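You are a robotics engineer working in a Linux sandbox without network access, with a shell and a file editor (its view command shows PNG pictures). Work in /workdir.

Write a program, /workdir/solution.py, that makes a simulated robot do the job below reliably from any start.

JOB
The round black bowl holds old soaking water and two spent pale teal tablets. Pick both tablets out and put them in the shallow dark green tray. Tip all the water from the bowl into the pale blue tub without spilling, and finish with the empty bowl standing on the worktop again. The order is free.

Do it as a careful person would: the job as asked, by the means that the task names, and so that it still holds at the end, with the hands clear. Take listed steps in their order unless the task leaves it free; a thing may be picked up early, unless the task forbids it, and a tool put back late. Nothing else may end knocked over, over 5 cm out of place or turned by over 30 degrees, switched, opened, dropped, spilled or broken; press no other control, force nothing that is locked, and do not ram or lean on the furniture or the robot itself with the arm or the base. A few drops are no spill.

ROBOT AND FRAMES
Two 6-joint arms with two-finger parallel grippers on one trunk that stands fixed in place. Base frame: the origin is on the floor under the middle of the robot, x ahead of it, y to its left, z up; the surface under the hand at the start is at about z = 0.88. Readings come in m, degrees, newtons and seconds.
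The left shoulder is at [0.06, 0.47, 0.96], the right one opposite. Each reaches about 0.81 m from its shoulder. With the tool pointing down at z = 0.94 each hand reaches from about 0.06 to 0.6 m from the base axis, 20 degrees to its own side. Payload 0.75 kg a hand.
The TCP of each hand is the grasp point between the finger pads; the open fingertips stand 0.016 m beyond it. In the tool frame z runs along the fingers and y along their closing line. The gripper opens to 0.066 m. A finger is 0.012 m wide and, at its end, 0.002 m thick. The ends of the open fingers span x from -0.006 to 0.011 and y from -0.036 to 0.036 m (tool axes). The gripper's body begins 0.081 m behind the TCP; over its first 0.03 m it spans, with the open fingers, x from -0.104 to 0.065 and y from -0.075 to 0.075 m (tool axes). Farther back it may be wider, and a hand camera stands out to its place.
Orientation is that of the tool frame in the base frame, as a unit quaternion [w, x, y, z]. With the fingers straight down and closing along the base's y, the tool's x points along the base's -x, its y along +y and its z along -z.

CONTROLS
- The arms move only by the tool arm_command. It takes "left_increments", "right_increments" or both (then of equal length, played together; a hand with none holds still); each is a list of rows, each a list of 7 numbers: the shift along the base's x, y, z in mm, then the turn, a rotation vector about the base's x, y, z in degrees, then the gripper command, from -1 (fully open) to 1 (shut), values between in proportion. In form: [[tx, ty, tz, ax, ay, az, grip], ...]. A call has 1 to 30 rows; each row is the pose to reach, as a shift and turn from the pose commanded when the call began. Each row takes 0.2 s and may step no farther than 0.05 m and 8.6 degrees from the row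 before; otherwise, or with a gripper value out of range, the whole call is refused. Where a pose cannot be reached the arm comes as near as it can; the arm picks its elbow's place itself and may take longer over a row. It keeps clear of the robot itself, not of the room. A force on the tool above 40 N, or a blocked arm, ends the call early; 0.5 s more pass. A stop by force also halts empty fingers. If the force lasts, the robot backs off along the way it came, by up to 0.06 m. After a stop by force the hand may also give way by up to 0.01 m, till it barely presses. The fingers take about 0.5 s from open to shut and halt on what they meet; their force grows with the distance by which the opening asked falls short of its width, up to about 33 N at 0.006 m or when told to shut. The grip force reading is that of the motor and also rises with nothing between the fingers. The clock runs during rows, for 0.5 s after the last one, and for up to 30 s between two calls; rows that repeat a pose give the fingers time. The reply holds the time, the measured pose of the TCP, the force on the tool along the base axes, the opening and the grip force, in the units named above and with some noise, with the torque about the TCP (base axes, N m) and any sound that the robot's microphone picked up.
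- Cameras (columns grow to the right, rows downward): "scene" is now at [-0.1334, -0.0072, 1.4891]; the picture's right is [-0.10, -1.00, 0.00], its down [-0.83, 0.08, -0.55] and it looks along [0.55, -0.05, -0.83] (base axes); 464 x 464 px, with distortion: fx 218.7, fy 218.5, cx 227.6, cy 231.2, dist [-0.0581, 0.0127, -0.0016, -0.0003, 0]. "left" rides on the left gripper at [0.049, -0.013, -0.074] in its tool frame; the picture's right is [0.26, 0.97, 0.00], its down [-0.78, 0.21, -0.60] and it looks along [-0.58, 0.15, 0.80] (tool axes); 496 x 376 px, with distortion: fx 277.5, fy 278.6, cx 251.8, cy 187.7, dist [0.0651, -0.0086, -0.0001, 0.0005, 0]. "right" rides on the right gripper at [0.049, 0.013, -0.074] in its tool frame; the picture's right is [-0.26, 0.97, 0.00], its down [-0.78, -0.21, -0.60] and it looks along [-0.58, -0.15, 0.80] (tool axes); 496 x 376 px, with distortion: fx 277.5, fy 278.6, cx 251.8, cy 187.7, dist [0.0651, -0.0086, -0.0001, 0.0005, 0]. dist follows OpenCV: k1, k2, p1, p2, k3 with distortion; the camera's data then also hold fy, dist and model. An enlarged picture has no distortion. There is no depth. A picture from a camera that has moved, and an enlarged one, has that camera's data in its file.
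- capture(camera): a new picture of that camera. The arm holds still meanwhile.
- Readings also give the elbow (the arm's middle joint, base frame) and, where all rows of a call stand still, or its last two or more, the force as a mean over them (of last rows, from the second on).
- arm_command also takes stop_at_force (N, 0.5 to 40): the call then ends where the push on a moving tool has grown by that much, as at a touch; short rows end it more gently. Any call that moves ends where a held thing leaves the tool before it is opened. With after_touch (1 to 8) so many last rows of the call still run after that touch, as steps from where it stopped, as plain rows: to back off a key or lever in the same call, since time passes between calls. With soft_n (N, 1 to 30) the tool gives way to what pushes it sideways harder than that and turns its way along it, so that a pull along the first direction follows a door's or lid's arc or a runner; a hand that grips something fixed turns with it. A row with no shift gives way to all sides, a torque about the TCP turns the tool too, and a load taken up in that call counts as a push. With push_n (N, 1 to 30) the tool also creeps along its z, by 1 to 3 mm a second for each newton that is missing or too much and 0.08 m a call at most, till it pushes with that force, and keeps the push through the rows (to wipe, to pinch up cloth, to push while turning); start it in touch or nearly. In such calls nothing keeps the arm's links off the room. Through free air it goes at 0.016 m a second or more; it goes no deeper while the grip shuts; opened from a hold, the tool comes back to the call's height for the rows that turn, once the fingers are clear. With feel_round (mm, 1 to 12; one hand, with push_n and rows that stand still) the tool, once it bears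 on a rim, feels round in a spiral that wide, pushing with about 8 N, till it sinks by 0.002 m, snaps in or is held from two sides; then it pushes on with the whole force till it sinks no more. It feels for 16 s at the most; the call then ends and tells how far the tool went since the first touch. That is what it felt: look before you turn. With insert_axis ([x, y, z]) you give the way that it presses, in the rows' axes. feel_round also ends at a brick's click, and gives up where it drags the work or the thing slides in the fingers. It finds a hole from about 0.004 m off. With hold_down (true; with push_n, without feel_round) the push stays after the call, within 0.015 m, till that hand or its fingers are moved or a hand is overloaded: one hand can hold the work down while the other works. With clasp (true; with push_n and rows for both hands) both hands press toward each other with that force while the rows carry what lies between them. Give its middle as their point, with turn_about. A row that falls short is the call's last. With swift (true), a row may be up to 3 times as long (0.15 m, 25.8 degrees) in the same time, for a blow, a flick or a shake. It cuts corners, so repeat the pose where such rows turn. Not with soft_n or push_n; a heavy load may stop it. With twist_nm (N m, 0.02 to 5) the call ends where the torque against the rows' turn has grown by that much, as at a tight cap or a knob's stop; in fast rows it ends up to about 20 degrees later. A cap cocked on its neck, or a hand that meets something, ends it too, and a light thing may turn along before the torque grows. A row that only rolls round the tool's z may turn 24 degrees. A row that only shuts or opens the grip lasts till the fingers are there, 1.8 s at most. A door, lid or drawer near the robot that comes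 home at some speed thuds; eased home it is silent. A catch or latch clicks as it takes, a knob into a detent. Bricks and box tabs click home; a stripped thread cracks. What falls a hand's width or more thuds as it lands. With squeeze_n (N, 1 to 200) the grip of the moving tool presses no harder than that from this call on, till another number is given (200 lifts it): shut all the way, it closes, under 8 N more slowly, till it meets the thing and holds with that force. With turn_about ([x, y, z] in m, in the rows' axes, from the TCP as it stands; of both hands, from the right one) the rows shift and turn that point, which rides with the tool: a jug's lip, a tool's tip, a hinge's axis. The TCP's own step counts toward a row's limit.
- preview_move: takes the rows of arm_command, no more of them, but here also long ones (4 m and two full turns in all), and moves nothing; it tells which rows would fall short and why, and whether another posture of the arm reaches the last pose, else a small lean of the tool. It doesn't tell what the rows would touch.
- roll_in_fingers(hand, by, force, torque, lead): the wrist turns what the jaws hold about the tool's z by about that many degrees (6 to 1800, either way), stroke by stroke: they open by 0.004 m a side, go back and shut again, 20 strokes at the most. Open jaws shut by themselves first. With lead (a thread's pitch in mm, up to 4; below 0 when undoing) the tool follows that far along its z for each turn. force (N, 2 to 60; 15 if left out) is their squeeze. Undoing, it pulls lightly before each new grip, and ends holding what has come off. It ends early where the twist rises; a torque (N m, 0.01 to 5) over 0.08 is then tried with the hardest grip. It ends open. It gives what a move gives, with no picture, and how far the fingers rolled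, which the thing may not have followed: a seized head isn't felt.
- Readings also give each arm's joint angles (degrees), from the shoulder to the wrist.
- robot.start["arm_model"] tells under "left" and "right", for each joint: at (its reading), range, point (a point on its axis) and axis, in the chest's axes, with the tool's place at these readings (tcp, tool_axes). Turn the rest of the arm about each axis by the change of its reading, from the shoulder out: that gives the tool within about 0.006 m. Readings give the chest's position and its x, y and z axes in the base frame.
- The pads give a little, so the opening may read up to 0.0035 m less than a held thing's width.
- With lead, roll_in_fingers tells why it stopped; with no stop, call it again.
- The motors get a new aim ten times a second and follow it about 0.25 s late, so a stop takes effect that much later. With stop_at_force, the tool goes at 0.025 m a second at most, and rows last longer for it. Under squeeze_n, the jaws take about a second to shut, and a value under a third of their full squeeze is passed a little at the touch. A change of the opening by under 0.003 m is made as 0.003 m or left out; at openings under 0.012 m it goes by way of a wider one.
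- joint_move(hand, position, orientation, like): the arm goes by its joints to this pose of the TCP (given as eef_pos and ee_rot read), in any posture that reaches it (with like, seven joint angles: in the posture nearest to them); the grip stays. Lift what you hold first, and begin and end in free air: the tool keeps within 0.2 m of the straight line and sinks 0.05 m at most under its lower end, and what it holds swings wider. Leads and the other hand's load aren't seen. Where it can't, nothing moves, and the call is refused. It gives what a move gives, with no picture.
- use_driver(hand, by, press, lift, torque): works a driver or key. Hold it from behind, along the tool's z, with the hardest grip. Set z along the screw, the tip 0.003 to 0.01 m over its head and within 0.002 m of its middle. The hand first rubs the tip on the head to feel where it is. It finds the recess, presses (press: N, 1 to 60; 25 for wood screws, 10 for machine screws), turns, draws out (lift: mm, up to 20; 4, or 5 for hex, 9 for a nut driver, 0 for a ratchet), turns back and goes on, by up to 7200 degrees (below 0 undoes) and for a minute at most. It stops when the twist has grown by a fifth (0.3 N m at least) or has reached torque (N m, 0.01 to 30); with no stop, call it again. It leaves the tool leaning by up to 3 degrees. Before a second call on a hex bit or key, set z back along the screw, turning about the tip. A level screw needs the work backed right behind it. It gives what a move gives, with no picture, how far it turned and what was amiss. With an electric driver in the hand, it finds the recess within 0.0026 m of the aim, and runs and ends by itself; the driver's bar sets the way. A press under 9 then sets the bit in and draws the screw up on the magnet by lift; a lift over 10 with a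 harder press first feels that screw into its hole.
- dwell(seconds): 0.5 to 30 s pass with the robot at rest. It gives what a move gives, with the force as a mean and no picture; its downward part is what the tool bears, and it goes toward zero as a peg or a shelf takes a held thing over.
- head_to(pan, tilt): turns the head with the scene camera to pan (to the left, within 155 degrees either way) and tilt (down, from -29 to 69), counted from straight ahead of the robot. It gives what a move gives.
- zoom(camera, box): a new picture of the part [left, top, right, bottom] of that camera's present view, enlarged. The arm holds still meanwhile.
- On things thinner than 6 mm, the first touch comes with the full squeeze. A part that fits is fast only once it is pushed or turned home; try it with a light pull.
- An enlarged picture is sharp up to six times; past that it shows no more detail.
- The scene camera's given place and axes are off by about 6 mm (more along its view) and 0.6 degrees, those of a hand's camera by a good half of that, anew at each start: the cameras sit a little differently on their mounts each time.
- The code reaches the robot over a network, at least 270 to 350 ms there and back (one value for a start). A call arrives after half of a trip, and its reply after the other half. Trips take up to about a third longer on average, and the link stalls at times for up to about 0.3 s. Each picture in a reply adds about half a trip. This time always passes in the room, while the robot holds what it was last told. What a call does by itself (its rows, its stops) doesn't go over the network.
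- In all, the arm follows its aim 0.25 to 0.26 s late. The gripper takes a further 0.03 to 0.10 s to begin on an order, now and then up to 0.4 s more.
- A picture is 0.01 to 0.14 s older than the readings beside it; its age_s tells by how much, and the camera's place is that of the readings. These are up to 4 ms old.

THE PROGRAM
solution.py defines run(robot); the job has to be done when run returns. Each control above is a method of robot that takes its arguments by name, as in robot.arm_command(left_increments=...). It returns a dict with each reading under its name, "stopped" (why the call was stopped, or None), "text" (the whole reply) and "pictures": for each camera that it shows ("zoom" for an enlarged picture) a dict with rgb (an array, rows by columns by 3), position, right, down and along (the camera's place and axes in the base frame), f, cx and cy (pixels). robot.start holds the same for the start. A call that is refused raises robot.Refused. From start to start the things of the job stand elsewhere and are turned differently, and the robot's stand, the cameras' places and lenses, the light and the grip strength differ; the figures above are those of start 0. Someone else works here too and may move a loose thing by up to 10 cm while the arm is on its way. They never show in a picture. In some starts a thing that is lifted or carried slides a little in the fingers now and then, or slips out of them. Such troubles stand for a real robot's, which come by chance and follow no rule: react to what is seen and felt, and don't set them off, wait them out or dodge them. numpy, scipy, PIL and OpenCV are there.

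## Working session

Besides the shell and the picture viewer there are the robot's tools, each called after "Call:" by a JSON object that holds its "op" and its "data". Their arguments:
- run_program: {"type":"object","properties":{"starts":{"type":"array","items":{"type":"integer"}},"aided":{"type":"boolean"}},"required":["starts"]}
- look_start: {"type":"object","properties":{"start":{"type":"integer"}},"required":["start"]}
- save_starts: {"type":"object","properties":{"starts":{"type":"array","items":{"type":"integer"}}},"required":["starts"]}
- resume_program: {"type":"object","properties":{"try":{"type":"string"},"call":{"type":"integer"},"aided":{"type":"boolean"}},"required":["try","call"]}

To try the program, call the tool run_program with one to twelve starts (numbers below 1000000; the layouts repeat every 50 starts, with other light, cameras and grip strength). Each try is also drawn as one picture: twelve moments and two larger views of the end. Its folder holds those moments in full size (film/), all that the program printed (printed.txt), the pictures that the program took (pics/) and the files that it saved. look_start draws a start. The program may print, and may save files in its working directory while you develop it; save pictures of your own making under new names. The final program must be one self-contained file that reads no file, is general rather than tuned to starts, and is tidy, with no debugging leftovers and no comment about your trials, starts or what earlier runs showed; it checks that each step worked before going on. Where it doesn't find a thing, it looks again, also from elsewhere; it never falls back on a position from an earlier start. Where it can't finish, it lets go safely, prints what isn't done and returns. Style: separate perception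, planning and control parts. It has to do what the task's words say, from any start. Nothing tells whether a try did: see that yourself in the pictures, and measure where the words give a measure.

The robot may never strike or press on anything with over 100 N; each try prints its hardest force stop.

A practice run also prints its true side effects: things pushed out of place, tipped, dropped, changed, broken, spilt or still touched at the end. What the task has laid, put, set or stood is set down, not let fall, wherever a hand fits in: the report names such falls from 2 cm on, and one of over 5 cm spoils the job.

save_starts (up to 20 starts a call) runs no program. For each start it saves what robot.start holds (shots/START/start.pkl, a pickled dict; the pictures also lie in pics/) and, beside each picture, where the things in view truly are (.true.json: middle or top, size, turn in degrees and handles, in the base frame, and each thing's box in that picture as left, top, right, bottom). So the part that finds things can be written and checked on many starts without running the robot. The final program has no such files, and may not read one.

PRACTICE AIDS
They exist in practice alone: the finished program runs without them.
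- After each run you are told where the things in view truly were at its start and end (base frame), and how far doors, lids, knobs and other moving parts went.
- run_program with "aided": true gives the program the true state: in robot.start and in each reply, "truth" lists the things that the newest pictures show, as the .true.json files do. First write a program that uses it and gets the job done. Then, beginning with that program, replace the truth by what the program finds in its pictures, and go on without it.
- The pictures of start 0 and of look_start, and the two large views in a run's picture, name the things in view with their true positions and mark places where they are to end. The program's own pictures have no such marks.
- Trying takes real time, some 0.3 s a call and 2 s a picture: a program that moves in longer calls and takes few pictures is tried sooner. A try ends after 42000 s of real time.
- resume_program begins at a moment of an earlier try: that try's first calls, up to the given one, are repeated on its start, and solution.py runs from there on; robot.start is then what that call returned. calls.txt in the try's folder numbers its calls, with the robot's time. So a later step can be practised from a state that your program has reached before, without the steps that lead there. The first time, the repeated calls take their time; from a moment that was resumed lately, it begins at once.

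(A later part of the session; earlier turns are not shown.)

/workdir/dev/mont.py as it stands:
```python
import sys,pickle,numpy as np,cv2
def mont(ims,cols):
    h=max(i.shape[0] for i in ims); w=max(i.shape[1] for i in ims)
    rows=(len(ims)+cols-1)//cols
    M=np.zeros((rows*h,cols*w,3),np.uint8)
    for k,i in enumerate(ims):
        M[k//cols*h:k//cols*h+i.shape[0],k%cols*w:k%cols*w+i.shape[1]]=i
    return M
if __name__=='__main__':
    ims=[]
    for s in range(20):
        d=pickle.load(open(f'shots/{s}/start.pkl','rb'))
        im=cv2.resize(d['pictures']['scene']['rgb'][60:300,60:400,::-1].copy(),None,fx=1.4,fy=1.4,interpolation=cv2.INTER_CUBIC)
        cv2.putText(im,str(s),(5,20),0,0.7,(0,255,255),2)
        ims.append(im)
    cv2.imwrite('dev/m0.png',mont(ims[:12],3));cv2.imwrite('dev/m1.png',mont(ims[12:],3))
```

View /workdir/dev/v.png

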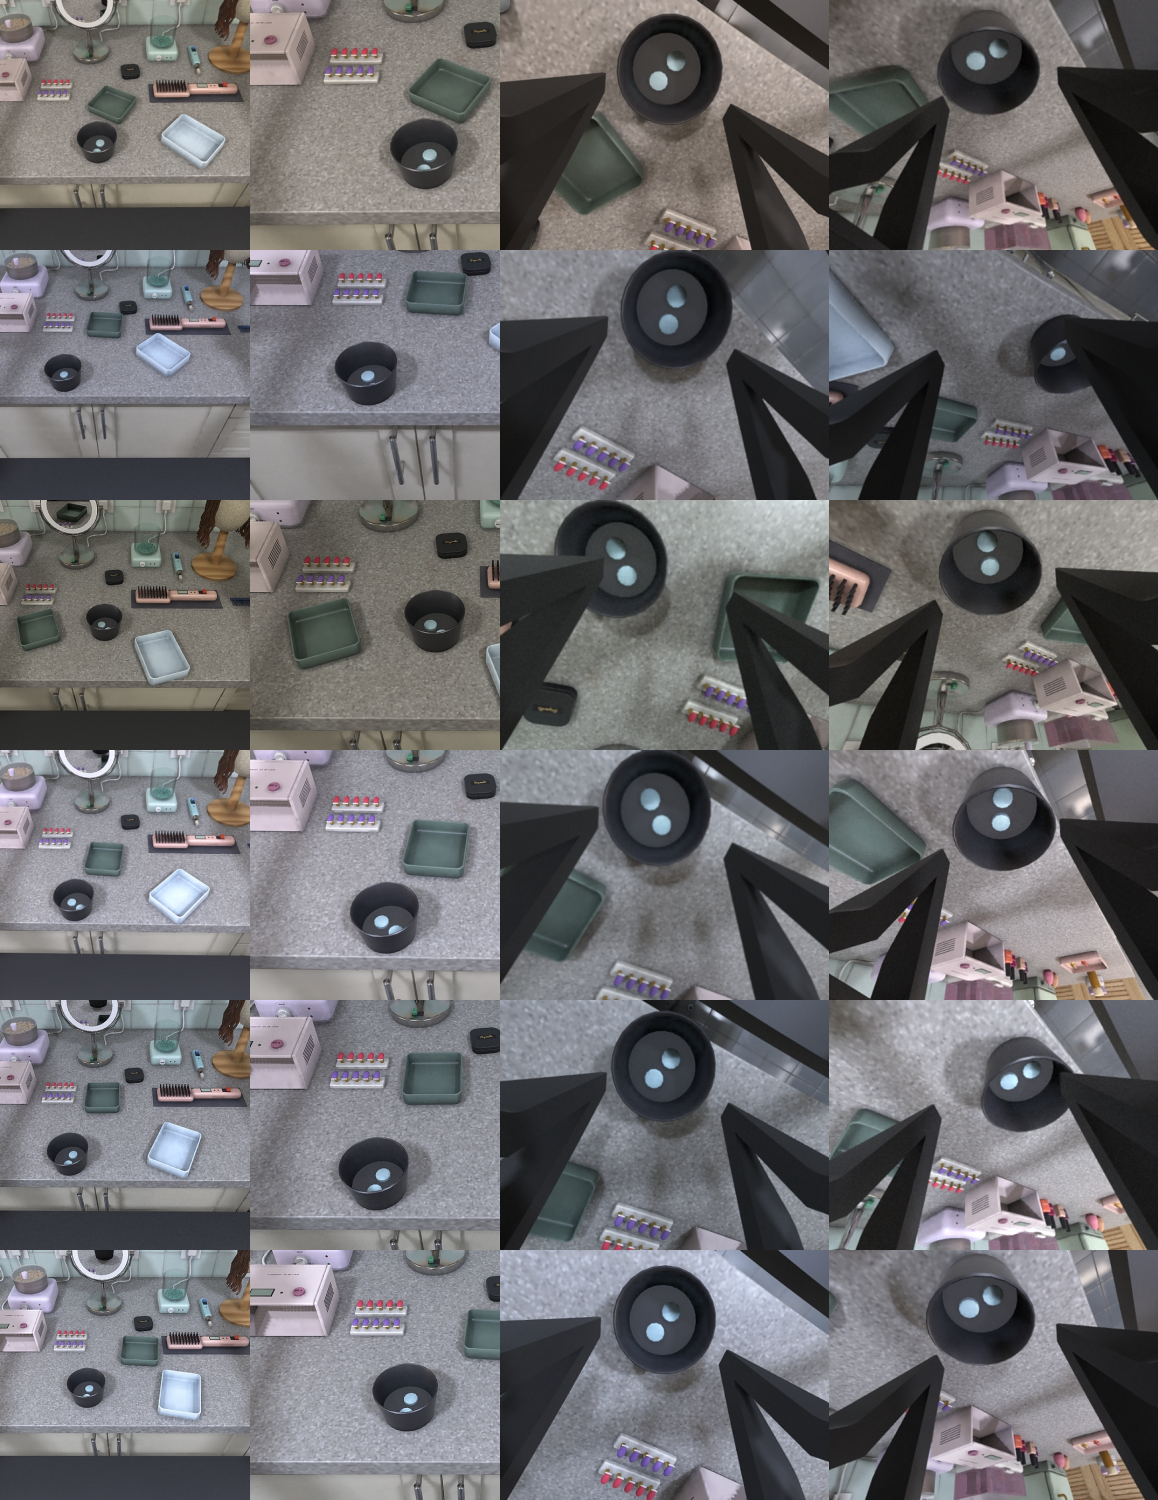

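```bash
cd /workdir/dev && cat > p0_head.py <<'E'
"""Move two tablets from a bowl of water to a tray, empty the bowl into a tub, and stand it back.

Perception: the scene camera maps the worktop. A hand camera matches the worktop's speckle against
that map, which tells where the hand truly is; things are found by fitting their outlines.
Planning: grasps and the pour are chosen among candidates by reach and clearance.
Control: moves are closed on the readings, and every step is checked before the next one.
"""
import copy
import itertools
from dataclasses import dataclass

import cv2
import numpy as np
from scipy import ndimage
from scipy.optimize import least_squares
from scipy.spatial.transform import Rotation

# Sizes are in metres and angles in degrees.
WORKTOP = 0.88
FLOOR = 0.005                       # thickness of a vessel's floor
BOWL_RADIUS, BOWL_FOOT_RADIUS, BOWL_HEIGHT, WALL = 0.0495, 0.042, 0.06, 0.002
TABLET_RADIUS, TABLET_HEIGHT = 0.012, 0.007
BOX_SIZES = {"tray": (0.11, 0.12, 0.03), "tub": (0.14, 0.11, 0.035)}
FULL_GAP = 0.066
TIP = np.array([0.0025, 0.0, 0.016])   # middle of the fingertips in the tool frame
UP = np.array([0.0, 0.0, 1.0])
HANDS = ("left", "right")


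class Trouble(Exception):
    """A step did not work."""


def unit(v):
    return v / np.maximum(np.linalg.norm(v, axis=-1, keepdims=True), 1e-9)


def heading(angle):
    return np.array([np.cos(np.radians(angle)), np.sin(np.radians(angle)), 0.0])


def bearing(v):
    return np.degrees(np.arctan2(v[1], v[0]))


def turn(axis, angle):
    return cv2.Rodrigues(np.radians(angle) * np.asarray(axis, float))[0]


def turn_between(start, end):
    """Rotation vector, in degrees, that takes one orientation to another."""
    return Rotation.from_matrix(end @ start.T).as_rotvec(degrees=True)


@dataclass
class Pose:
    position: np.ndarray
    axes: np.ndarray

    def __matmul__(self, other):
        return Pose(self.apply(other.position), self.axes @ other.axes)

    def apply(self, points):
        return points @ self.axes.T + self.position

    def inverse(self):
        return Pose(-self.position @ self.axes, self.axes.T)

    def moved(self, shift=(0, 0, 0), rotation=(0, 0, 0)):
        return Pose(self.position + shift, turn(rotation, 1) @ self.axes)


def tip_pose(tip, axes):
    """Tool pose that has the fingertips at a point."""
    return Pose(tip - axes @ TIP, axes)


def read_pose(reply, hand):
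    w, x, y, z = reply[hand + "_ee_rot"]
    return Pose(np.array(reply[hand + "_eef_pos"]), Rotation.from_quat([x, y, z, w]).as_matrix())


def finger_points(gap, side, lengths):
    """Corners of one wedge-shaped finger's cross-sections at these distances from its tip."""
    return np.array([[TIP[0] + edge * (0.005 + 0.335 * s), side * (gap / 2 + depth), TIP[2] - s]
                     for s in lengths for edge in (-1, 1) for depth in (0.087 * s, 0.0015 + 0.41 * s)])


E
cat > p1_perception.py <<'E'
# ---------------------------------------------------------------------------------- perception

class Grid:
    """A raster over the work area: rows run along x and columns along y."""

    def __init__(self, step, low=(0.16, -0.5), high=(0.8, 0.5)):
        self.step, self.low = step, np.array(low)
        self.xy = np.stack(np.meshgrid(*[np.arange(a, b, step) for a, b in zip(low, high)], indexing="ij"), -1)

    def at(self, z):
        return np.dstack([self.xy, np.full(self.xy.shape[:2], z)])

    def lookup(self, image, points):
        cells = np.rint((points[..., :2] - self.low) / self.step).astype(int)
        return image[np.clip(cells[..., 0], 0, image.shape[0] - 1), np.clip(cells[..., 1], 0, image.shape[1] - 1)]


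FINE, COARSE = Grid(0.001), Grid(0.004)


class View:
    """A picture together with the camera that took it."""

    def __init__(self, picture):
        self.rgb = picture["rgb"].astype(np.float32)
        u, _, vt = np.linalg.svd(np.array([picture["right"], picture["down"], picture["along"]]).T)
        self.pose = Pose(np.array(picture["position"], float), u @ vt)
        self.lens = np.array([[picture["f"], 0, picture["cx"]],
                              [0, picture.get("fy", picture["f"]), picture["cy"]], [0, 0, 1.0]])
        self.dist = np.array(picture.get("dist", np.zeros(5)), float)

    def seen_from(self, pose):
        view = copy.copy(self)
        view.pose = pose
        return view

    def project(self, points):
        local = (points - self.pose.position) @ self.pose.axes
        depth = np.maximum(local[..., 2], 1e-4)
        x, y = local[..., 0] / depth, local[..., 1] / depth
        r2 = np.minimum(x * x + y * y, 3.0)
        k1, k2, p1, p2, k3 = self.dist
        gain = 1 + r2 * (k1 + r2 * (k2 + r2 * k3))
        bent = np.stack([x * gain + 2 * p1 * x * y + p2 * (r2 + 2 * x * x),
                         y * gain + 2 * p2 * x * y + p1 * (r2 + 2 * y * y)], -1)
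        pixels = bent * self.lens[[0, 1], [0, 1]] + self.lens[:2, 2]
        return np.where((r2 < 3.0)[..., None], pixels, -1e3)

    def rays(self, pixels):
        flat = cv2.undistortPoints(np.asarray(pixels, float).reshape(-1, 1, 2), self.lens, self.dist)[:, 0]
        return np.c_[flat, np.ones(len(flat))] @ self.pose.axes.T

    def on_level(self, pixels, z):
        rays = self.rays(pixels)
        return self.pose.position + rays * ((z - self.pose.position[2]) / rays[:, 2:])

    def from_above(self, image, points):
        """Resamples an image of this view on a raster of points; what is out of view is 0."""
        pixels = self.project(points).astype(np.float32)
        return cv2.remap(image, pixels[..., 0], pixels[..., 1], cv2.INTER_LINEAR)

    def balance(self, bare):
        """Derives colour measures that are relative to the bare worktop, given as a mask on COARSE."""
        samples = self.from_above(self.rgb, COARSE.at(WORKTOP))[bare]
        samples = samples[samples.min(1) > 0]
        if len(samples) < 50:
            samples = self.rgb.reshape(-1, 3)
        level = samples.mean(1)
        grey = np.median(samples[level >= 0.5 * np.percentile(level, 90)], 0)
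        smooth = cv2.GaussianBlur(self.rgb, (0, 0), 1.2)
        red, green, blue = np.moveaxis(np.log((smooth + 2) / (grey + 2)), -1, 0)
        self.light, self.greenness, self.blueness = (red + green + blue) / 3, green - red, blue - green
        self.glare = smooth.max(2) > 248
        self.brightness = (self.rgb / grey).mean(2)
        self.teal = (self.rgb / grey) @ np.float32([-1, 0.5, 0.5])
        return self

    def likeness(self, name):
        """How well each pixel's colour suits a thing, from 0 to 1."""
        def above(value, low, high):
            return np.clip((value - low) / (high - low), 0, 1)

        light, green, blue = self.light, self.greenness, self.blueness
        if name == "bowl":
            return above(-light, 0.4, 0.7) * above(blue - green, -0.17, -0.09)
        if name == "tray":
            return above(green - blue, 0.08, 0.17) * above(green, 0.05, 0.11) * above(-light, -0.15, 0.05)
        if name == "tub":
            return np.maximum(above(green + blue, 0.06, 0.14) * above(blue, -0.02, 0.03), self.glare) * above(light, -0.3, -0.05)
        if name == "tablet":
            return above(green, 0.12, 0.22) * above(blue, -0.04, 0.01) * above(light, -0.9, -0.5)
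        tint = np.maximum(np.abs(green), np.maximum(np.abs(blue), np.abs(green + blue)))
        return ((tint < 0.08) & (light > -0.55) & (light < 0.45) & ~self.glare).astype(np.float32)


def ring(radius, z, count=48):
    angles = np.linspace(0, 2 * np.pi, count, endpoint=False)
    return np.c_[radius * np.cos(angles), radius * np.sin(angles), np.full(count, z)]


def rounded_box(length, width, z, corner=0.012):
    points = ring(corner, z, 24) @ turn(UP, 7.5).T
    points[:, :2] += np.sign(points[:, :2]) * [length / 2 - corner, width / 2 - corner]
    return points


SHAPES = {"bowl": np.r_[ring(BOWL_FOOT_RADIUS, 0.002), ring(BOWL_RADIUS, BOWL_HEIGHT)],
          "tablet": np.r_[ring(TABLET_RADIUS, 0, 24), ring(TABLET_RADIUS, TABLET_HEIGHT, 24)],
          **{name: np.r_[rounded_box(a - 0.004, b - 0.004, 0.002), rounded_box(a, b, h)]
             for name, (a, b, h) in BOX_SIZES.items()}}


@dataclass
class Thing:
    name: str
    foot: np.ndarray        # the middle of its underside
    yaw: float = 0.0
    support: float = 0.0    # the share of its outline that the picture bore out

    @property
    def pose(self):
        return Pose(self.foot, turn(UP, self.yaw))

    @property
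    def points(self):
        return self.pose.apply(SHAPES[self.name])

    def distance(self, point):
        return np.linalg.norm(point[..., :2] - self.foot[:2], axis=-1)

    def outside_by(self, points):
        """Level distance of points from the rim: negative within it."""
        if self.name not in BOX_SIZES:
            return self.distance(points) - SHAPES[self.name][:, 0].max()
        beyond = np.abs(self.pose.inverse().apply(points)[..., :2]) - np.array(BOX_SIZES[self.name][:2]) / 2 + 0.012
        return np.linalg.norm(np.maximum(beyond, 0), axis=-1) + np.minimum(beyond.max(-1), 0) - 0.012


def outline_weights(pixels, spacing):
    """Evenly spaced samples of a convex outline, as blends of its corners, and their outward normals."""
    hull = cv2.convexHull(pixels.astype(np.float32), returnPoints=False)[:, 0]
    edges = pixels[np.roll(hull, -1)] - pixels[hull]
    lengths = np.maximum(np.linalg.norm(edges, axis=1), 1e-6)
    starts = np.cumsum(lengths) - lengths
    along = np.arange(0, lengths.sum(), max(spacing, lengths.sum() / 300))
    edge = np.searchsorted(starts, along, side="right") - 1
    share = (along - starts[edge]) / lengths[edge]
    weights = np.zeros((len(along), len(pixels)))
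    weights[np.arange(len(along)), hull[edge]] = 1 - share
    weights[np.arange(len(along)), np.roll(hull, -1)[edge]] += share
    normals = unit(edges[edge] @ np.array([[0.0, -1.0], [1.0, 0.0]]))
    outward = np.sign(((weights @ pixels - pixels.mean(0)) * normals).sum(1, keepdims=True))
    return weights, normals * outward


def fit_outlines(view, image, bodies, start, reaches, contrast, prior):
    """Fits convex bodies to the places where an image falls off from their inside to their outside.

    bodies(values) gives a list of point sets; prior is how far each value may be expected to stray.
    Returns the values and the share of the outline that lies on such an edge.
    """
    values, support = np.array(start, float), 0.0
    for reach in reaches:
        samples = [outline_weights(view.project(body), 2.0) for body in bodies(values)]
        normals = np.vstack([normal for _, normal in samples])

        def outline(v):
            return view.project(np.vstack([w @ body for (w, _), body in zip(samples, bodies(v))]))

        steps = np.arange(-reach - 3, reach + 3.1, 0.5)
        lines = outline(values)[:, None] + normals[:, None] * steps[:, None]
        profile = ndimage.map_coordinates(image, [lines[..., 1], lines[..., 0]], order=1, cval=np.nan)
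        fall = np.nan_to_num(-ndimage.gaussian_filter1d(profile, 2.0, axis=1, order=1))[:, 5:-5]
        rows, peak = np.arange(len(fall)), fall[:, 1:-1].argmax(1) + 1
        before, best, after = fall[rows, peak - 1], fall[rows, peak], fall[rows, peak + 1]
        found = (best > contrast / 8) & (best >= np.maximum(before, after))
        if found.sum() < 8:
            return values, 0.0
        offset = steps[peak + 5] + 0.25 * (before - after) / np.minimum(before - 2 * best + after, -1e-9)
        edges = outline(values) + normals * np.where(found, offset, 0)[:, None]

        def misfit(v):
            return np.r_[((outline(v) - edges) * normals).sum(1)[found], (v - start) / prior]

        values = least_squares(misfit, values, loss="cauchy", f_scale=max(0.7, reach / 6), x_scale=prior).x
        support = (np.abs(misfit(values)[:found.sum()]) < 2.0).sum() / len(found)
    return values, support


def fit_thing(view, guess, slack):
    """Refines where a thing stands, given a guess that is good to about slack."""
    image, contrast = {"bowl": (-view.brightness, 0.1), "tablet": (cv2.GaussianBlur(view.teal, (0, 0), 0.8), 0.05)
                       }.get(guess.name) or (view.likeness(guess.name), 0.3)
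    reach = np.clip(slack * view.lens[0, 0] / np.linalg.norm(guess.foot - view.pose.position), 3, 30)

    def placed(values, support=0.0):
        return Thing(guess.name, np.array([*values[:2], guess.foot[2]]), values[2], support)

    prior = np.array([0.02, 0.02, 20.0 if guess.name in BOX_SIZES else 0.01])
    return placed(*fit_outlines(view, image, lambda v: [placed(v).points], [*guess.foot[:2], guess.yaw],
                                (reach, max(reach / 2, 3), 3), contrast, prior))


def silhouette(view, points):
    mask = np.zeros(view.rgb.shape[:2], np.uint8)
    cv2.fillConvexPoly(mask, cv2.convexHull(np.rint(view.project(points)).astype(np.int32)), 1)
    return mask > 0


def disc(radius, step):
    size = 2 * int(radius / step) + 1
    return cv2.getStructuringElement(cv2.MORPH_ELLIPSE, (size, size)).astype(np.float32)


def blobs(view, name, grid, z, radius, allowed=True, count=3):
    """The places, best first, where a patch of a thing's colour and size stands out."""
    top = view.from_above(view.likeness(name), grid.at(z))
    inner, middle, outer = [disc(radius * scale, grid.step) for scale in (0.9, 1.35, 1.8)]
    sums = [cv2.filter2D(top, -1, kernel, borderType=cv2.BORDER_CONSTANT) for kernel in (inner, middle, outer)]
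    score = (sums[0] / inner.sum() - 0.8 * (sums[2] - sums[1]) / (outer.sum() - middle.sum())) * allowed
    places = []
    while len(places) < count and score.max() > 0.25:
        places.append(grid.xy[np.unravel_index(score.argmax(), score.shape)])
        score[np.linalg.norm(grid.xy - places[-1], axis=-1) < 1.5 * radius] = 0
    return places


def find_vessel(view, name, near=None, least=0.5):
    """The bowl, tray or tub in a view, optionally not far from where it was; None if it doesn't show."""
    likeness = view.likeness(name)
    allowed = True if near is None else near.distance(COARSE.xy) < 0.15

    def filling(thing):
        mask = silhouette(view, thing.points)
        return likeness[mask].mean() if mask.any() else 0.0

    found = [] if near is None else [fit_thing(view, near, 0.008)]
    middle = WORKTOP + SHAPES[name][:, 2].max() * 0.55
    for place in blobs(view, name, COARSE, middle, 0.05 if name == "bowl" else 0.06, allowed):
        guesses = [Thing(name, np.array([*place, WORKTOP]), yaw) for yaw in range(0, 1 if name == "bowl" else 180, 10)]
        found.append(fit_thing(view, fit_thing(view, max(guesses, key=filling), 0.02), 0.008))
    found = [thing for thing in found if thing.support > least and filling(thing) > 0.8 * least]
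    return max(found, key=lambda thing: thing.support, default=None)


def find_tablets(view, around, span, z, least=0.45):
    """Tablets that lie at height z within span of a point."""
    grid = Grid(0.001, around[:2] - span - 0.025, around[:2] + span + 0.025)
    allowed = np.linalg.norm(grid.xy - around[:2], axis=-1) < span
    tablets = []
    for place in blobs(view, "tablet", grid, z + 0.7 * TABLET_HEIGHT, TABLET_RADIUS, allowed, 4):
        tablet = fit_thing(view, Thing("tablet", np.array([*place, z])), 0.005)
        if tablet.support > least and all(tablet.distance(other.foot) > TABLET_RADIUS for other in tablets):
            tablets.append(tablet)
    return tablets


def speckle(view):
    """The worktop's grain as seen from above on FINE, and the mask of where it shows."""
    points = FINE.at(WORKTOP)
    level = np.log(view.from_above(view.brightness, points) + 0.04)
    grain = cv2.GaussianBlur(level, (0, 0), 1.0) - cv2.GaussianBlur(level, (0, 0), 3.5)
    plain = (view.from_above(view.likeness("worktop"), points) > 0.5) & (np.abs(grain) < 0.14)
    plain = cv2.erode(cv2.medianBlur(plain.astype(np.uint8), 3), np.ones((7, 7), np.uint8)) > 0
    return np.clip(grain, -0.06, 0.06) * plain, plain


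class WorktopMap:
    """What the scene camera tells of the worktop: its grain, and where it is bare."""

    def __init__(self, views):
        self.eye = views[0].pose.position
        self.grain = np.zeros(FINE.xy.shape[:2], np.float32)
        plain = np.zeros(self.grain.shape, bool)
        for view in views:
            grain, shows = speckle(view)
            self.grain[shows & ~plain] = grain[shows & ~plain]
            plain |= shows
        self.plain = plain
        self.bare = FINE.lookup(plain, COARSE.xy)

    def matches(self, view, reach, half=14):
        """Pixels of a view and the points of the map whose grain they show."""
        grain, plain = speckle(view)
        cover = cv2.blur(plain.astype(np.float32), (2 * half + 1,) * 2, borderType=cv2.BORDER_CONSTANT)
        cells = np.argwhere(cover[half:-half:10, half:-half:10] > 0.75) * 10 + half
        cells = cells[np.argsort(np.linalg.norm(FINE.xy[tuple(cells.T)] - view.pose.position[:2], axis=1))[:600]]
        padded, span = np.pad(self.grain, reach + half), 2 * (reach + half) + 1
        pairs = []
        for i, j in cells[::max(1, len(cells) // 200)]:
            patch = grain[i - half:i + half + 1, j - half:j + half + 1]
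            score = cv2.matchTemplate(padded[i:i + span, j:j + span], patch, cv2.TM_CCORR_NORMED)
            a, b = np.unravel_index(score.argmax(), score.shape)
            if score[a, b] > 0.4 and 0 < min(a, b) and max(a, b) < 2 * reach:
                finer = [0.5 * (low - high) / min(low - 2 * peak + high, -1e-9)
                         for low, peak, high in (score[a - 1:a + 2, b], score[a, b - 1:b + 2])]
                pairs.append([*FINE.xy[i, j], *(FINE.xy[i, j] + (np.array([a, b]) + finer - reach) * FINE.step)])
        pairs = np.reshape(pairs, (-1, 2, 2))
        return pairs[:, 0], pairs[:, 1]

    def locate(self, view):
        """The view with its camera's true pose, or None if too little of the worktop shows."""
        for reach in (45, 10, 4):
            seen, mapped = self.matches(view.balance(self.bare), reach)
            if len(seen) < 12:
                return None
            if reach > 10:
                _, agree = cv2.estimateAffine2D(seen * 1000, mapped * 1000, ransacReprojThreshold=2.5)
                seen, mapped = seen[agree[:, 0] > 0], mapped[agree[:, 0] > 0]
                if len(seen) < 8:
                    return None
            pixels = view.project(np.c_[seen, np.full(len(seen), WORKTOP)])

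            def corrected(change):
                return view.seen_from(view.pose.moved(change[:3] / 1000, change[3:]))

            def misfit(change):
                miss = (corrected(change).on_level(pixels, WORKTOP)[:, :2] - mapped) * 1000
                return np.r_[miss.ravel(), change * [0.02, 0.02, 0.02, 0.05, 0.05, 0.05]]

            fit = least_squares(misfit, np.zeros(6), loss="cauchy", f_scale=1.0 if reach > 10 else 0.4)
            view = corrected(fit.x)
        close = np.linalg.norm(fit.fun[:-6].reshape(-1, 2), axis=1) < 0.8
        view.matched = (int(close.sum()), len(close))
        spread = np.sqrt(np.linalg.eigvalsh(np.cov(mapped[close].T))) if close.sum() >= 25 else [0.0]
        return view.balance(self.bare) if min(spread) > 0.015 else None


def calibrate_mount(view, nominal, gap):
    """The hand camera's pose in the tool frame, from the outline of the fingers; None if unclear."""
    def fingers(change):
        correction = nominal @ nominal.moved(change[:3], change[3:]).inverse()
        return [correction.apply(finger_points(gap, side, (0, 0.035))) for side in (-1, 1)]

    prior = np.array([0.004, 0.004, 0.004, 0.1, 0.1, 0.1])
    change, support = fit_outlines(view.seen_from(nominal), -view.brightness, fingers, np.zeros(6),
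                                   (30, 14, 6, 3), 0.12, prior)
    view.support = support
    return nominal.moved(change[:3], change[3:]) if support > 0.4 else None


E
cat > load.py <<'E'
import sys,time,pickle,glob,json,os
from mont import mont
for f in ['p0_head.py','p1_perception.py','p2_planning.py']:
    if os.path.exists('/workdir/dev/'+f): exec(compile(open('/workdir/dev/'+f).read(),f,'exec'))
np.set_printoptions(suppress=True,linewidth=200,precision=4)
NAMES={'bowl':'tint bowl','tray':'spent battery tray','tub':'detergent tablet tub'}
def gam(i,g=0.7): return (255*(i/255.)**g).astype('uint8')
def show(view,bodies,g=.7):
    im=np.ascontiguousarray(gam(view.rgb[...,::-1],g))
    for b in bodies: cv2.polylines(im,[cv2.convexHull(np.rint(view.project(b)*16).astype(np.int32))],True,(0,0,255),1,cv2.LINE_AA,4)
    return im
MIDDLE=(np.abs(COARSE.xy-[.42,0])<[.12,.35]).all(-1)
DS=['1','4','6','9','15','18','53','58','61','64']
E
cat > t8.py <<'E'
from load import *
ims=[]
for f in DS:
    L=pickle.load(open(f'../runs/005_start{f}/log.pkl','rb')); T={t['name']:t for t in L['truth']}
    for key in ['wide','all']:
        v=View(L[key]).balance(MIDDLE); out=[];B=[]; t0=time.time()
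        for n in NAMES:
            t=find_vessel(v,n)
            out.append(n+' None' if t is None else '%s %s %4.0f s%.2f'%(n,((t.foot[:2]-T[NAMES[n]]['centre'][:2])*1000).round(0),(t.yaw-T[NAMES[n]]['yaw']+90)%180-90 if n!='bowl' else 0,t.support))
            if t: B.append(t.points)
        print(f,key,*out,'%.1fs'%(time.time()-t0),sep=' | ')
    tiles=[View(p).balance(MIDDLE) for p in L['tiles']]
    M=WorktopMap(tiles+[v])
    for h,m,p,tr in L['hand']:
        t0=time.time(); H=View(p); W=M.locate(H)
        if W is None: print('    ',h,'not located'); continue
        s0=L['start']; nom=read_pose(s0,h).inverse()@View(s0['pictures'][h]).pose
        mt=calibrate_mount(W,nom,m[h+'_finger_gap']); 
        b=find_vessel(W,'bowl',least=.4); b0=find_vessel(v,'bowl')
        tabs=[] if b is None else find_tablets(W,b.foot,.032,WORKTOP+FLOOR)
        print('    ',h,W.matched,'drot',turn_between(H.pose.axes,W.pose.axes).round(1),'dp',((W.pose.position-H.pose.position)*1000).round(1),'mount',None if mt is None else ((mt.position-nom.position)*1000).round(1),'%.2f'%W.support,'bowl',b and (((b.foot-b0.foot)[:2]*1000).round(1),round(float(b.support),2)),[(round(float(t.distance(b.foot)*1000),1),round(float(t.support),2)) for t in tabs],'%.1fs'%(time.time()-t0))
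E
python t8.py
```

```text
1 | wide | bowl [5. 5.]    0 s1.00 | tray [16.  5.]   -1 s1.00 | tub [ 8. -4.]   -0 s0.86 | 0.2s
1 | all | bowl [12.  2.]    0 s0.52 | tray [14.  4.]    0 s1.00 | tub [ 7. -5.]    0 s0.52 | 0.2s
     left (158, 158) drot [-2.   0.8  2.3] dp [3.  9.5 4.4] mount [7.9 0.3 9.6] 0.54 bowl None [] 0.7s
     left (225, 262) drot [-1.4  1.8  1.9] dp [9.1 6.  9.5] mount [8.  0.1 9.4] 0.50 bowl None [] 0.8s
     right (152, 156) drot [ 0.1  1.2 -0.8] dp [ 8.8 -5.6 19.5] mount [ 7.5 -2.5 -1.5] 0.52 bowl None [] 0.8s
     right (180, 186) drot [-0.2  1.5 -0.4] dp [ 6.8 -3.2 19. ] mount [ 7.1 -2.5 -1.1] 0.52 bowl None [] 0.7s
4 | wide | bowl [3. 8.]    0 s1.00 | tray [17.  9.]  -90 s0.69 | tub [7. 8.]   -2 s1.00 | 0.1s
4 | all | bowl [-1.  6.]    0 s0.80 | tray [6. 9.]    1 s1.00 | tub [2. 8.]   -1 s0.99 | 0.2s
     left (166, 179) drot [ 2.5 -3.1 -1.2] dp [ 3.2  1.6 -5.6] mount [ 4.2  0.  11.1] 0.42 bowl None [] 0.8s
     left (145, 176) drot [ 2.6 -3.  -0.9] dp [ 0.5  2.5 -9.2] mount [ 4.8 -0.1  9.6] 0.51 bowl (array([ 3.9, -0.7]), 0.55) [(17.1, 1.0), (15.9, 0.67)] 0.8s
     right (176, 185) drot [1.8 1.3 0.3] dp [ 3.   0.8 -0.7] mount [ 5.9 -2.7  9.6] 0.53 bowl None [] 0.7s
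     right (177, 188) drot [1.1 1.2 0.8] dp [5.8 2.5 1.2] mount [ 6.  -2.7  9. ] 0.40 bowl (array([295.4, 314.2]), 0.42) [] 0.7s
6 | wide | bowl [ 0. 10.]    0 s1.00 | tray [ 1. 11.]   -7 s0.86 | tub [ 3. 11.]    0 s1.00 | 0.2s
6 | all | bowl [-2.  9.]    0 s1.00 | tray [ 2. 10.]   -0 s0.65 | tub [ 2. 11.]    0 s1.00 | 0.2s
     left (172, 174) drot [-1.4 -1.   0.2] dp [-0.6  6.2 -0.1] mount [4.9 2.5 4.7] 0.49 bowl None [] 0.7s
     left (195, 198) drot [-1.8 -0.8  0.1] dp [0.3 7.  0.6] mount [4.2 2.8 6.4] 0.41 bowl None [] 0.7s
     right (166, 167) drot [-0.8  1.5 -2. ] dp [ 2.4  7.3 -1.3] mount [ 9.5 -1.1  8.4] 0.53 bowl None [] 0.7s
     right (174, 182) drot [-0.9  1.6 -2. ] dp [ 3.   4.6 -2. ] mount [ 9.5 -2.9  8.6] 0.54 bowl (array([-0.2, -1.3]), 0.61) [(17.3, 0.62), (14.7, 0.51)] 0.8s
9 | wide | bowl [-5.  0.]    0 s1.00 | tray [-5. -1.]   11 s0.82 | tub [-4.  2.]    0 s1.00 | 0.2s
9 | all | bowl [-7. -1.]    0 s0.98 | tray [-6. -1.]    3 s0.71 | tub [-7.  1.]    0 s1.00 | 0.2s
     left (173, 173) drot [-0.6  2.4  0.9] dp [-1.4  0.   2.6] mount [-2.7 -1.7  1.4] 0.41 bowl None [] 0.7s
     left (186, 195) drot [-0.5  2.4  0.2] dp [-0.3  5.3  2.3] mount [5.7 1.8 7. ] 0.51 bowl None [] 0.8s
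     right (166, 166) drot [3.2 1.6 0.3] dp [-9.7  0.  -1.6] mount [10.7 -4.7  6.2] 0.57 bowl None [] 0.7s
     right (180, 186) drot [1.8 2.  0.9] dp [-4.4 -3.5 -1.9] mount [10.7 -4.   6.1] 0.58 bowl (array([-0.1, -1.2]), 0.74) [(15.6, 0.51), (16.0, 0.62)] 0.8s
15 | wide | bowl [-9. 11.]    0 s1.00 | tray [-5. 10.]   -0 s0.97 | tub [-8. 13.]    0 s1.00 | 0.2s
15 | all | bowl [-11.  11.]    0 s0.98 | tray [-6. 10.]   -0 s0.72 | tub [-9. 12.]    0 s1.00 | 0.3s
     left (171, 173) drot [-0.2  4.8 -1.8] dp [ 6.1 18.4  1.5] mount [-0.3  8.3  7.6] 0.49 bowl None [] 0.7s
     left (190, 196) drot [ 0.1  4.  -4.2] dp [-1.9 25.  -3.9] mount None 0.31 bowl (array([ 0.3, -0.2]), 0.52) [(14.4, 0.55), (17.3, 1.0)] 0.8s
     right (172, 174) drot [ 0.2  0.6 -2.2] dp [-6.1 12.8  0.1] mount [ 8.  -1.4  3.9] 0.54 bowl None [] 0.7s
     right (175, 185) drot [ 0.2  0.9 -2.1] dp [-8.3 12.  -0.7] mount [ 7.2 -1.5  5.5] 0.55 bowl (array([ 0.3, -0.9]), 0.83) [(20.7, 0.6), (15.3, 0.56)] 0.7s
18 | wide | bowl [12.  7.]    0 s1.00 | tray [17.  5.]    3 s0.97 | tub [8. 5.]    2 s0.99 | 0.2s
18 | all | bowl [10.  6.]    0 s0.58 | tray [16.  5.]   -0 s1.00 | tub [7. 3.]   -0 s0.94 | 0.2s
     left (157, 163) drot [1.  3.9 1.6] dp [28.4 14.1  1.6] mount [-1.   4.7 11.3] 0.48 bowl None [] 0.7s
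     left (248, 265) drot [1.4 3.7 0.7] dp [27.9 17.9 -0.3] mount [-1.1  9.5 10.9] 0.50 bowl (array([3.5, 4. ]), 0.44) [(17.6, 1.0), (14.4, 1.0)] 0.8s
     right (145, 155) drot [-2.   0.9  1.9] dp [10.3 -3.7  7.5] mount [ 9.  -1.4  3.3] 0.51 bowl None [] 0.7s
     right (150, 155) drot [-2.4 -0.9  1.2] dp [18.1 -2.9  6.2] mount [ 9.9 -3.3  2. ] 0.53 bowl (array([ 1.5, -1.3]), 0.49) [(13.8, 0.69), (21.1, 0.74)] 0.7s
53 | wide | bowl [ -5. -12.]    0 s1.00 | tray [ 306. -205.]  -10 s0.60 | tub [ -3. -10.]    0 s1.00 | 0.2s
53 | all | bowl [ -7. -13.]    0 s0.99 | tray [ 300. -205.]   -3 s0.65 | tub [ -5. -12.]    0 s1.00 | 0.2s
     left (159, 168) drot [ 3.7 -0.3  0.6] dp [  5.9 -10.1  -7.9] mount [ 0.6  7.9 11.5] 0.52 bowl None [] 0.8s
     left (221, 242) drot [ 4.2 -0.9  0.7] dp [  2.9  -9.2 -11.2] mount [1.9 2.5 8.9] 0.51 bowl (array([ 1.2, -2. ]), 0.42) [(14.2, 1.0), (18.0, 1.0)] 0.8s
     right (168, 172) drot [4.3 1.8 0.8] dp [-7.9 -7.3 -0.2] mount [7.7 3.7 9.9] 0.55 bowl None [] 0.7s
     right (183, 187) drot [3.1 3.1 1.3] dp [-10.2 -12.5  -2.9] mount [ 9.4 -2.1  8.2] 0.58 bowl (array([-0.6, -1.9]), 0.62) [(15.4, 0.59), (16.1, 0.59)] 0.7s
58 | wide | bowl [-4. -6.]    0 s1.00 | tray [-1. -6.]   -6 s0.89 | tub [-0. -7.]    2 s1.00 | 0.1s
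58 | all | bowl [-7. -8.]    0 s0.75 | tray [-0. -7.]    0 s0.58 | tub [-2. -7.]    1 s1.00 | 0.2s
     left (161, 162) drot [-0.1 -1.9  1. ] dp [ -7.9 -12.3  -1.4] mount [ 8.6 -2.4  6.3] 0.51 bowl None [] 0.7s
     left (263, 270) drot [ 0.  -1.7  1.2] dp [ -7.2 -12.2  -0.8] mount [ 9.  -0.6  6.2] 0.51 bowl (array([ 1.7, -1.8]), 0.58) [(13.4, 1.0), (19.0, 1.0)] 0.8s
     right (161, 161) drot [-1.6 -2.1  3.6] dp [-7.3 -4.2  4.3] mount [12.1  2.6  1.2] 0.55 bowl None [] 0.7s
     right (159, 161) drot [-0.4 -2.5  2.6] dp [-10.4  -9.5   4.6] mount [9.9 3.5 5.2] 0.47 bowl (array([414.2, 103.7]), 0.43) [] 0.7s
61 | wide | bowl [-6. -5.]    0 s1.00 | tray [ 1. -7.]    2 s0.96 | tub [-6. -9.]    0 s1.00 | 0.2s
61 | all | bowl [ 242. -312.]    0 s0.53 | tray [-2. -8.]   -1 s1.00 | tub [-7. -8.]   -0 s0.96 | 0.2s
     left (152, 154) drot [-0.2  2.6 -4.8] dp [-2.6  7.2  5.6] mount [8.6 0.9 8.2] 0.52 bowl None [] 0.7s
     left (218, 226) drot [-0.9  2.2 -5.1] dp [-2.1  5.4  7.2] mount [9.2 0.8 7.1] 0.53 bowl None [] 0.7s
     right (158, 158) drot [ 0.3  1.9 -3.7] dp [-4.2 -9.8  3.6] mount [ 7.5 -0.5  9.8] 0.54 bowl None [] 0.7s
     right (187, 190) drot [-0.1  2.4 -2.9] dp [-4.6 -8.4  3.1] mount [ 6.7 -0.9 11.2] 0.47 bowl None [] 0.7s
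64 | wide | bowl [6. 7.]    0 s1.00 | tray [10.  7.]    5 s0.94 | tub [4. 7.]    0 s0.99 | 0.1s
64 | all | bowl [3. 5.]    0 s0.70 | tray [8. 6.]    0 s1.00 | tub [4. 5.]   -0 s0.69 | 0.2s
     left (160, 160) drot [-1.2  2.6  0.1] dp [ 7.6 11.9  1.9] mount [ 3.1 -0.5  7.1] 0.40 bowl None [] 0.7s
     left (236, 256) drot [-1.3  2.9 -0.7] dp [ 9.5 15.3  4.8] mount [6.1 3.6 8.6] 0.54 bowl (array([ 2.4, -2.3]), 0.48) [(16.2, 1.0), (16.7, 0.67)] 0.9s
     right (161, 167) drot [ 2.  -0.3  3.3] dp [-0.7  2.6  0.6] mount [9.4 1.6 7.4] 0.51 bowl None [] 0.7s
     right (183, 187) drot [ 1.2 -0.   3.8] dp [6.3 2.  0.6] mount [10.7 -1.7  5.6] 0.54 bowl (array([ 1. , -1.3]), 0.49) [(18.6, 0.67)] 0.8s
```

```bash
cd /workdir/dev
cat > t9.py <<'E'
from load import *
ims=[]
for f in ['61','1']:
    L=pickle.load(open(f'../runs/005_start{f}/log.pkl','rb')); T={t['name']:t for t in L['truth']}
    v=View(L['all']).balance(MIDDLE)
    tiles=[View(p).balance(MIDDLE) for p in L['tiles']]
    M=WorktopMap(tiles+[v])
    w=View(L['wide']).balance(MIDDLE); th=[find_vessel(w,n) for n in NAMES]
    for t in tiles[:1]: ims.append(show(t,[fit_thing(t,x,.01).points for x in th]))
    h,m,p,tr=L['hand'][1]; W=M.locate(View(p)); s0=L['start']; nom=read_pose(s0,h).inverse()@View(s0['pictures'][h]).pose
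    b=fit_thing(W,th[0],.01); tool=W.pose@nom.inverse()
    ims.append(show(W,[b.points]+[t.points for t in find_tablets(W,b.foot,.032,.885)]+[tool.apply(finger_points(.066,s,(0,.035))) for s in (-1,1)]))
    ims.append(cv2.resize(cv2.cvtColor((M.plain[::-1,::-1]*255).astype('uint8'),cv2.COLOR_GRAY2BGR),None,fx=.48,fy=.48))
cv2.imwrite('v.png',mont(ims,3))
E
python t9.py
```

```text
(no output)
```

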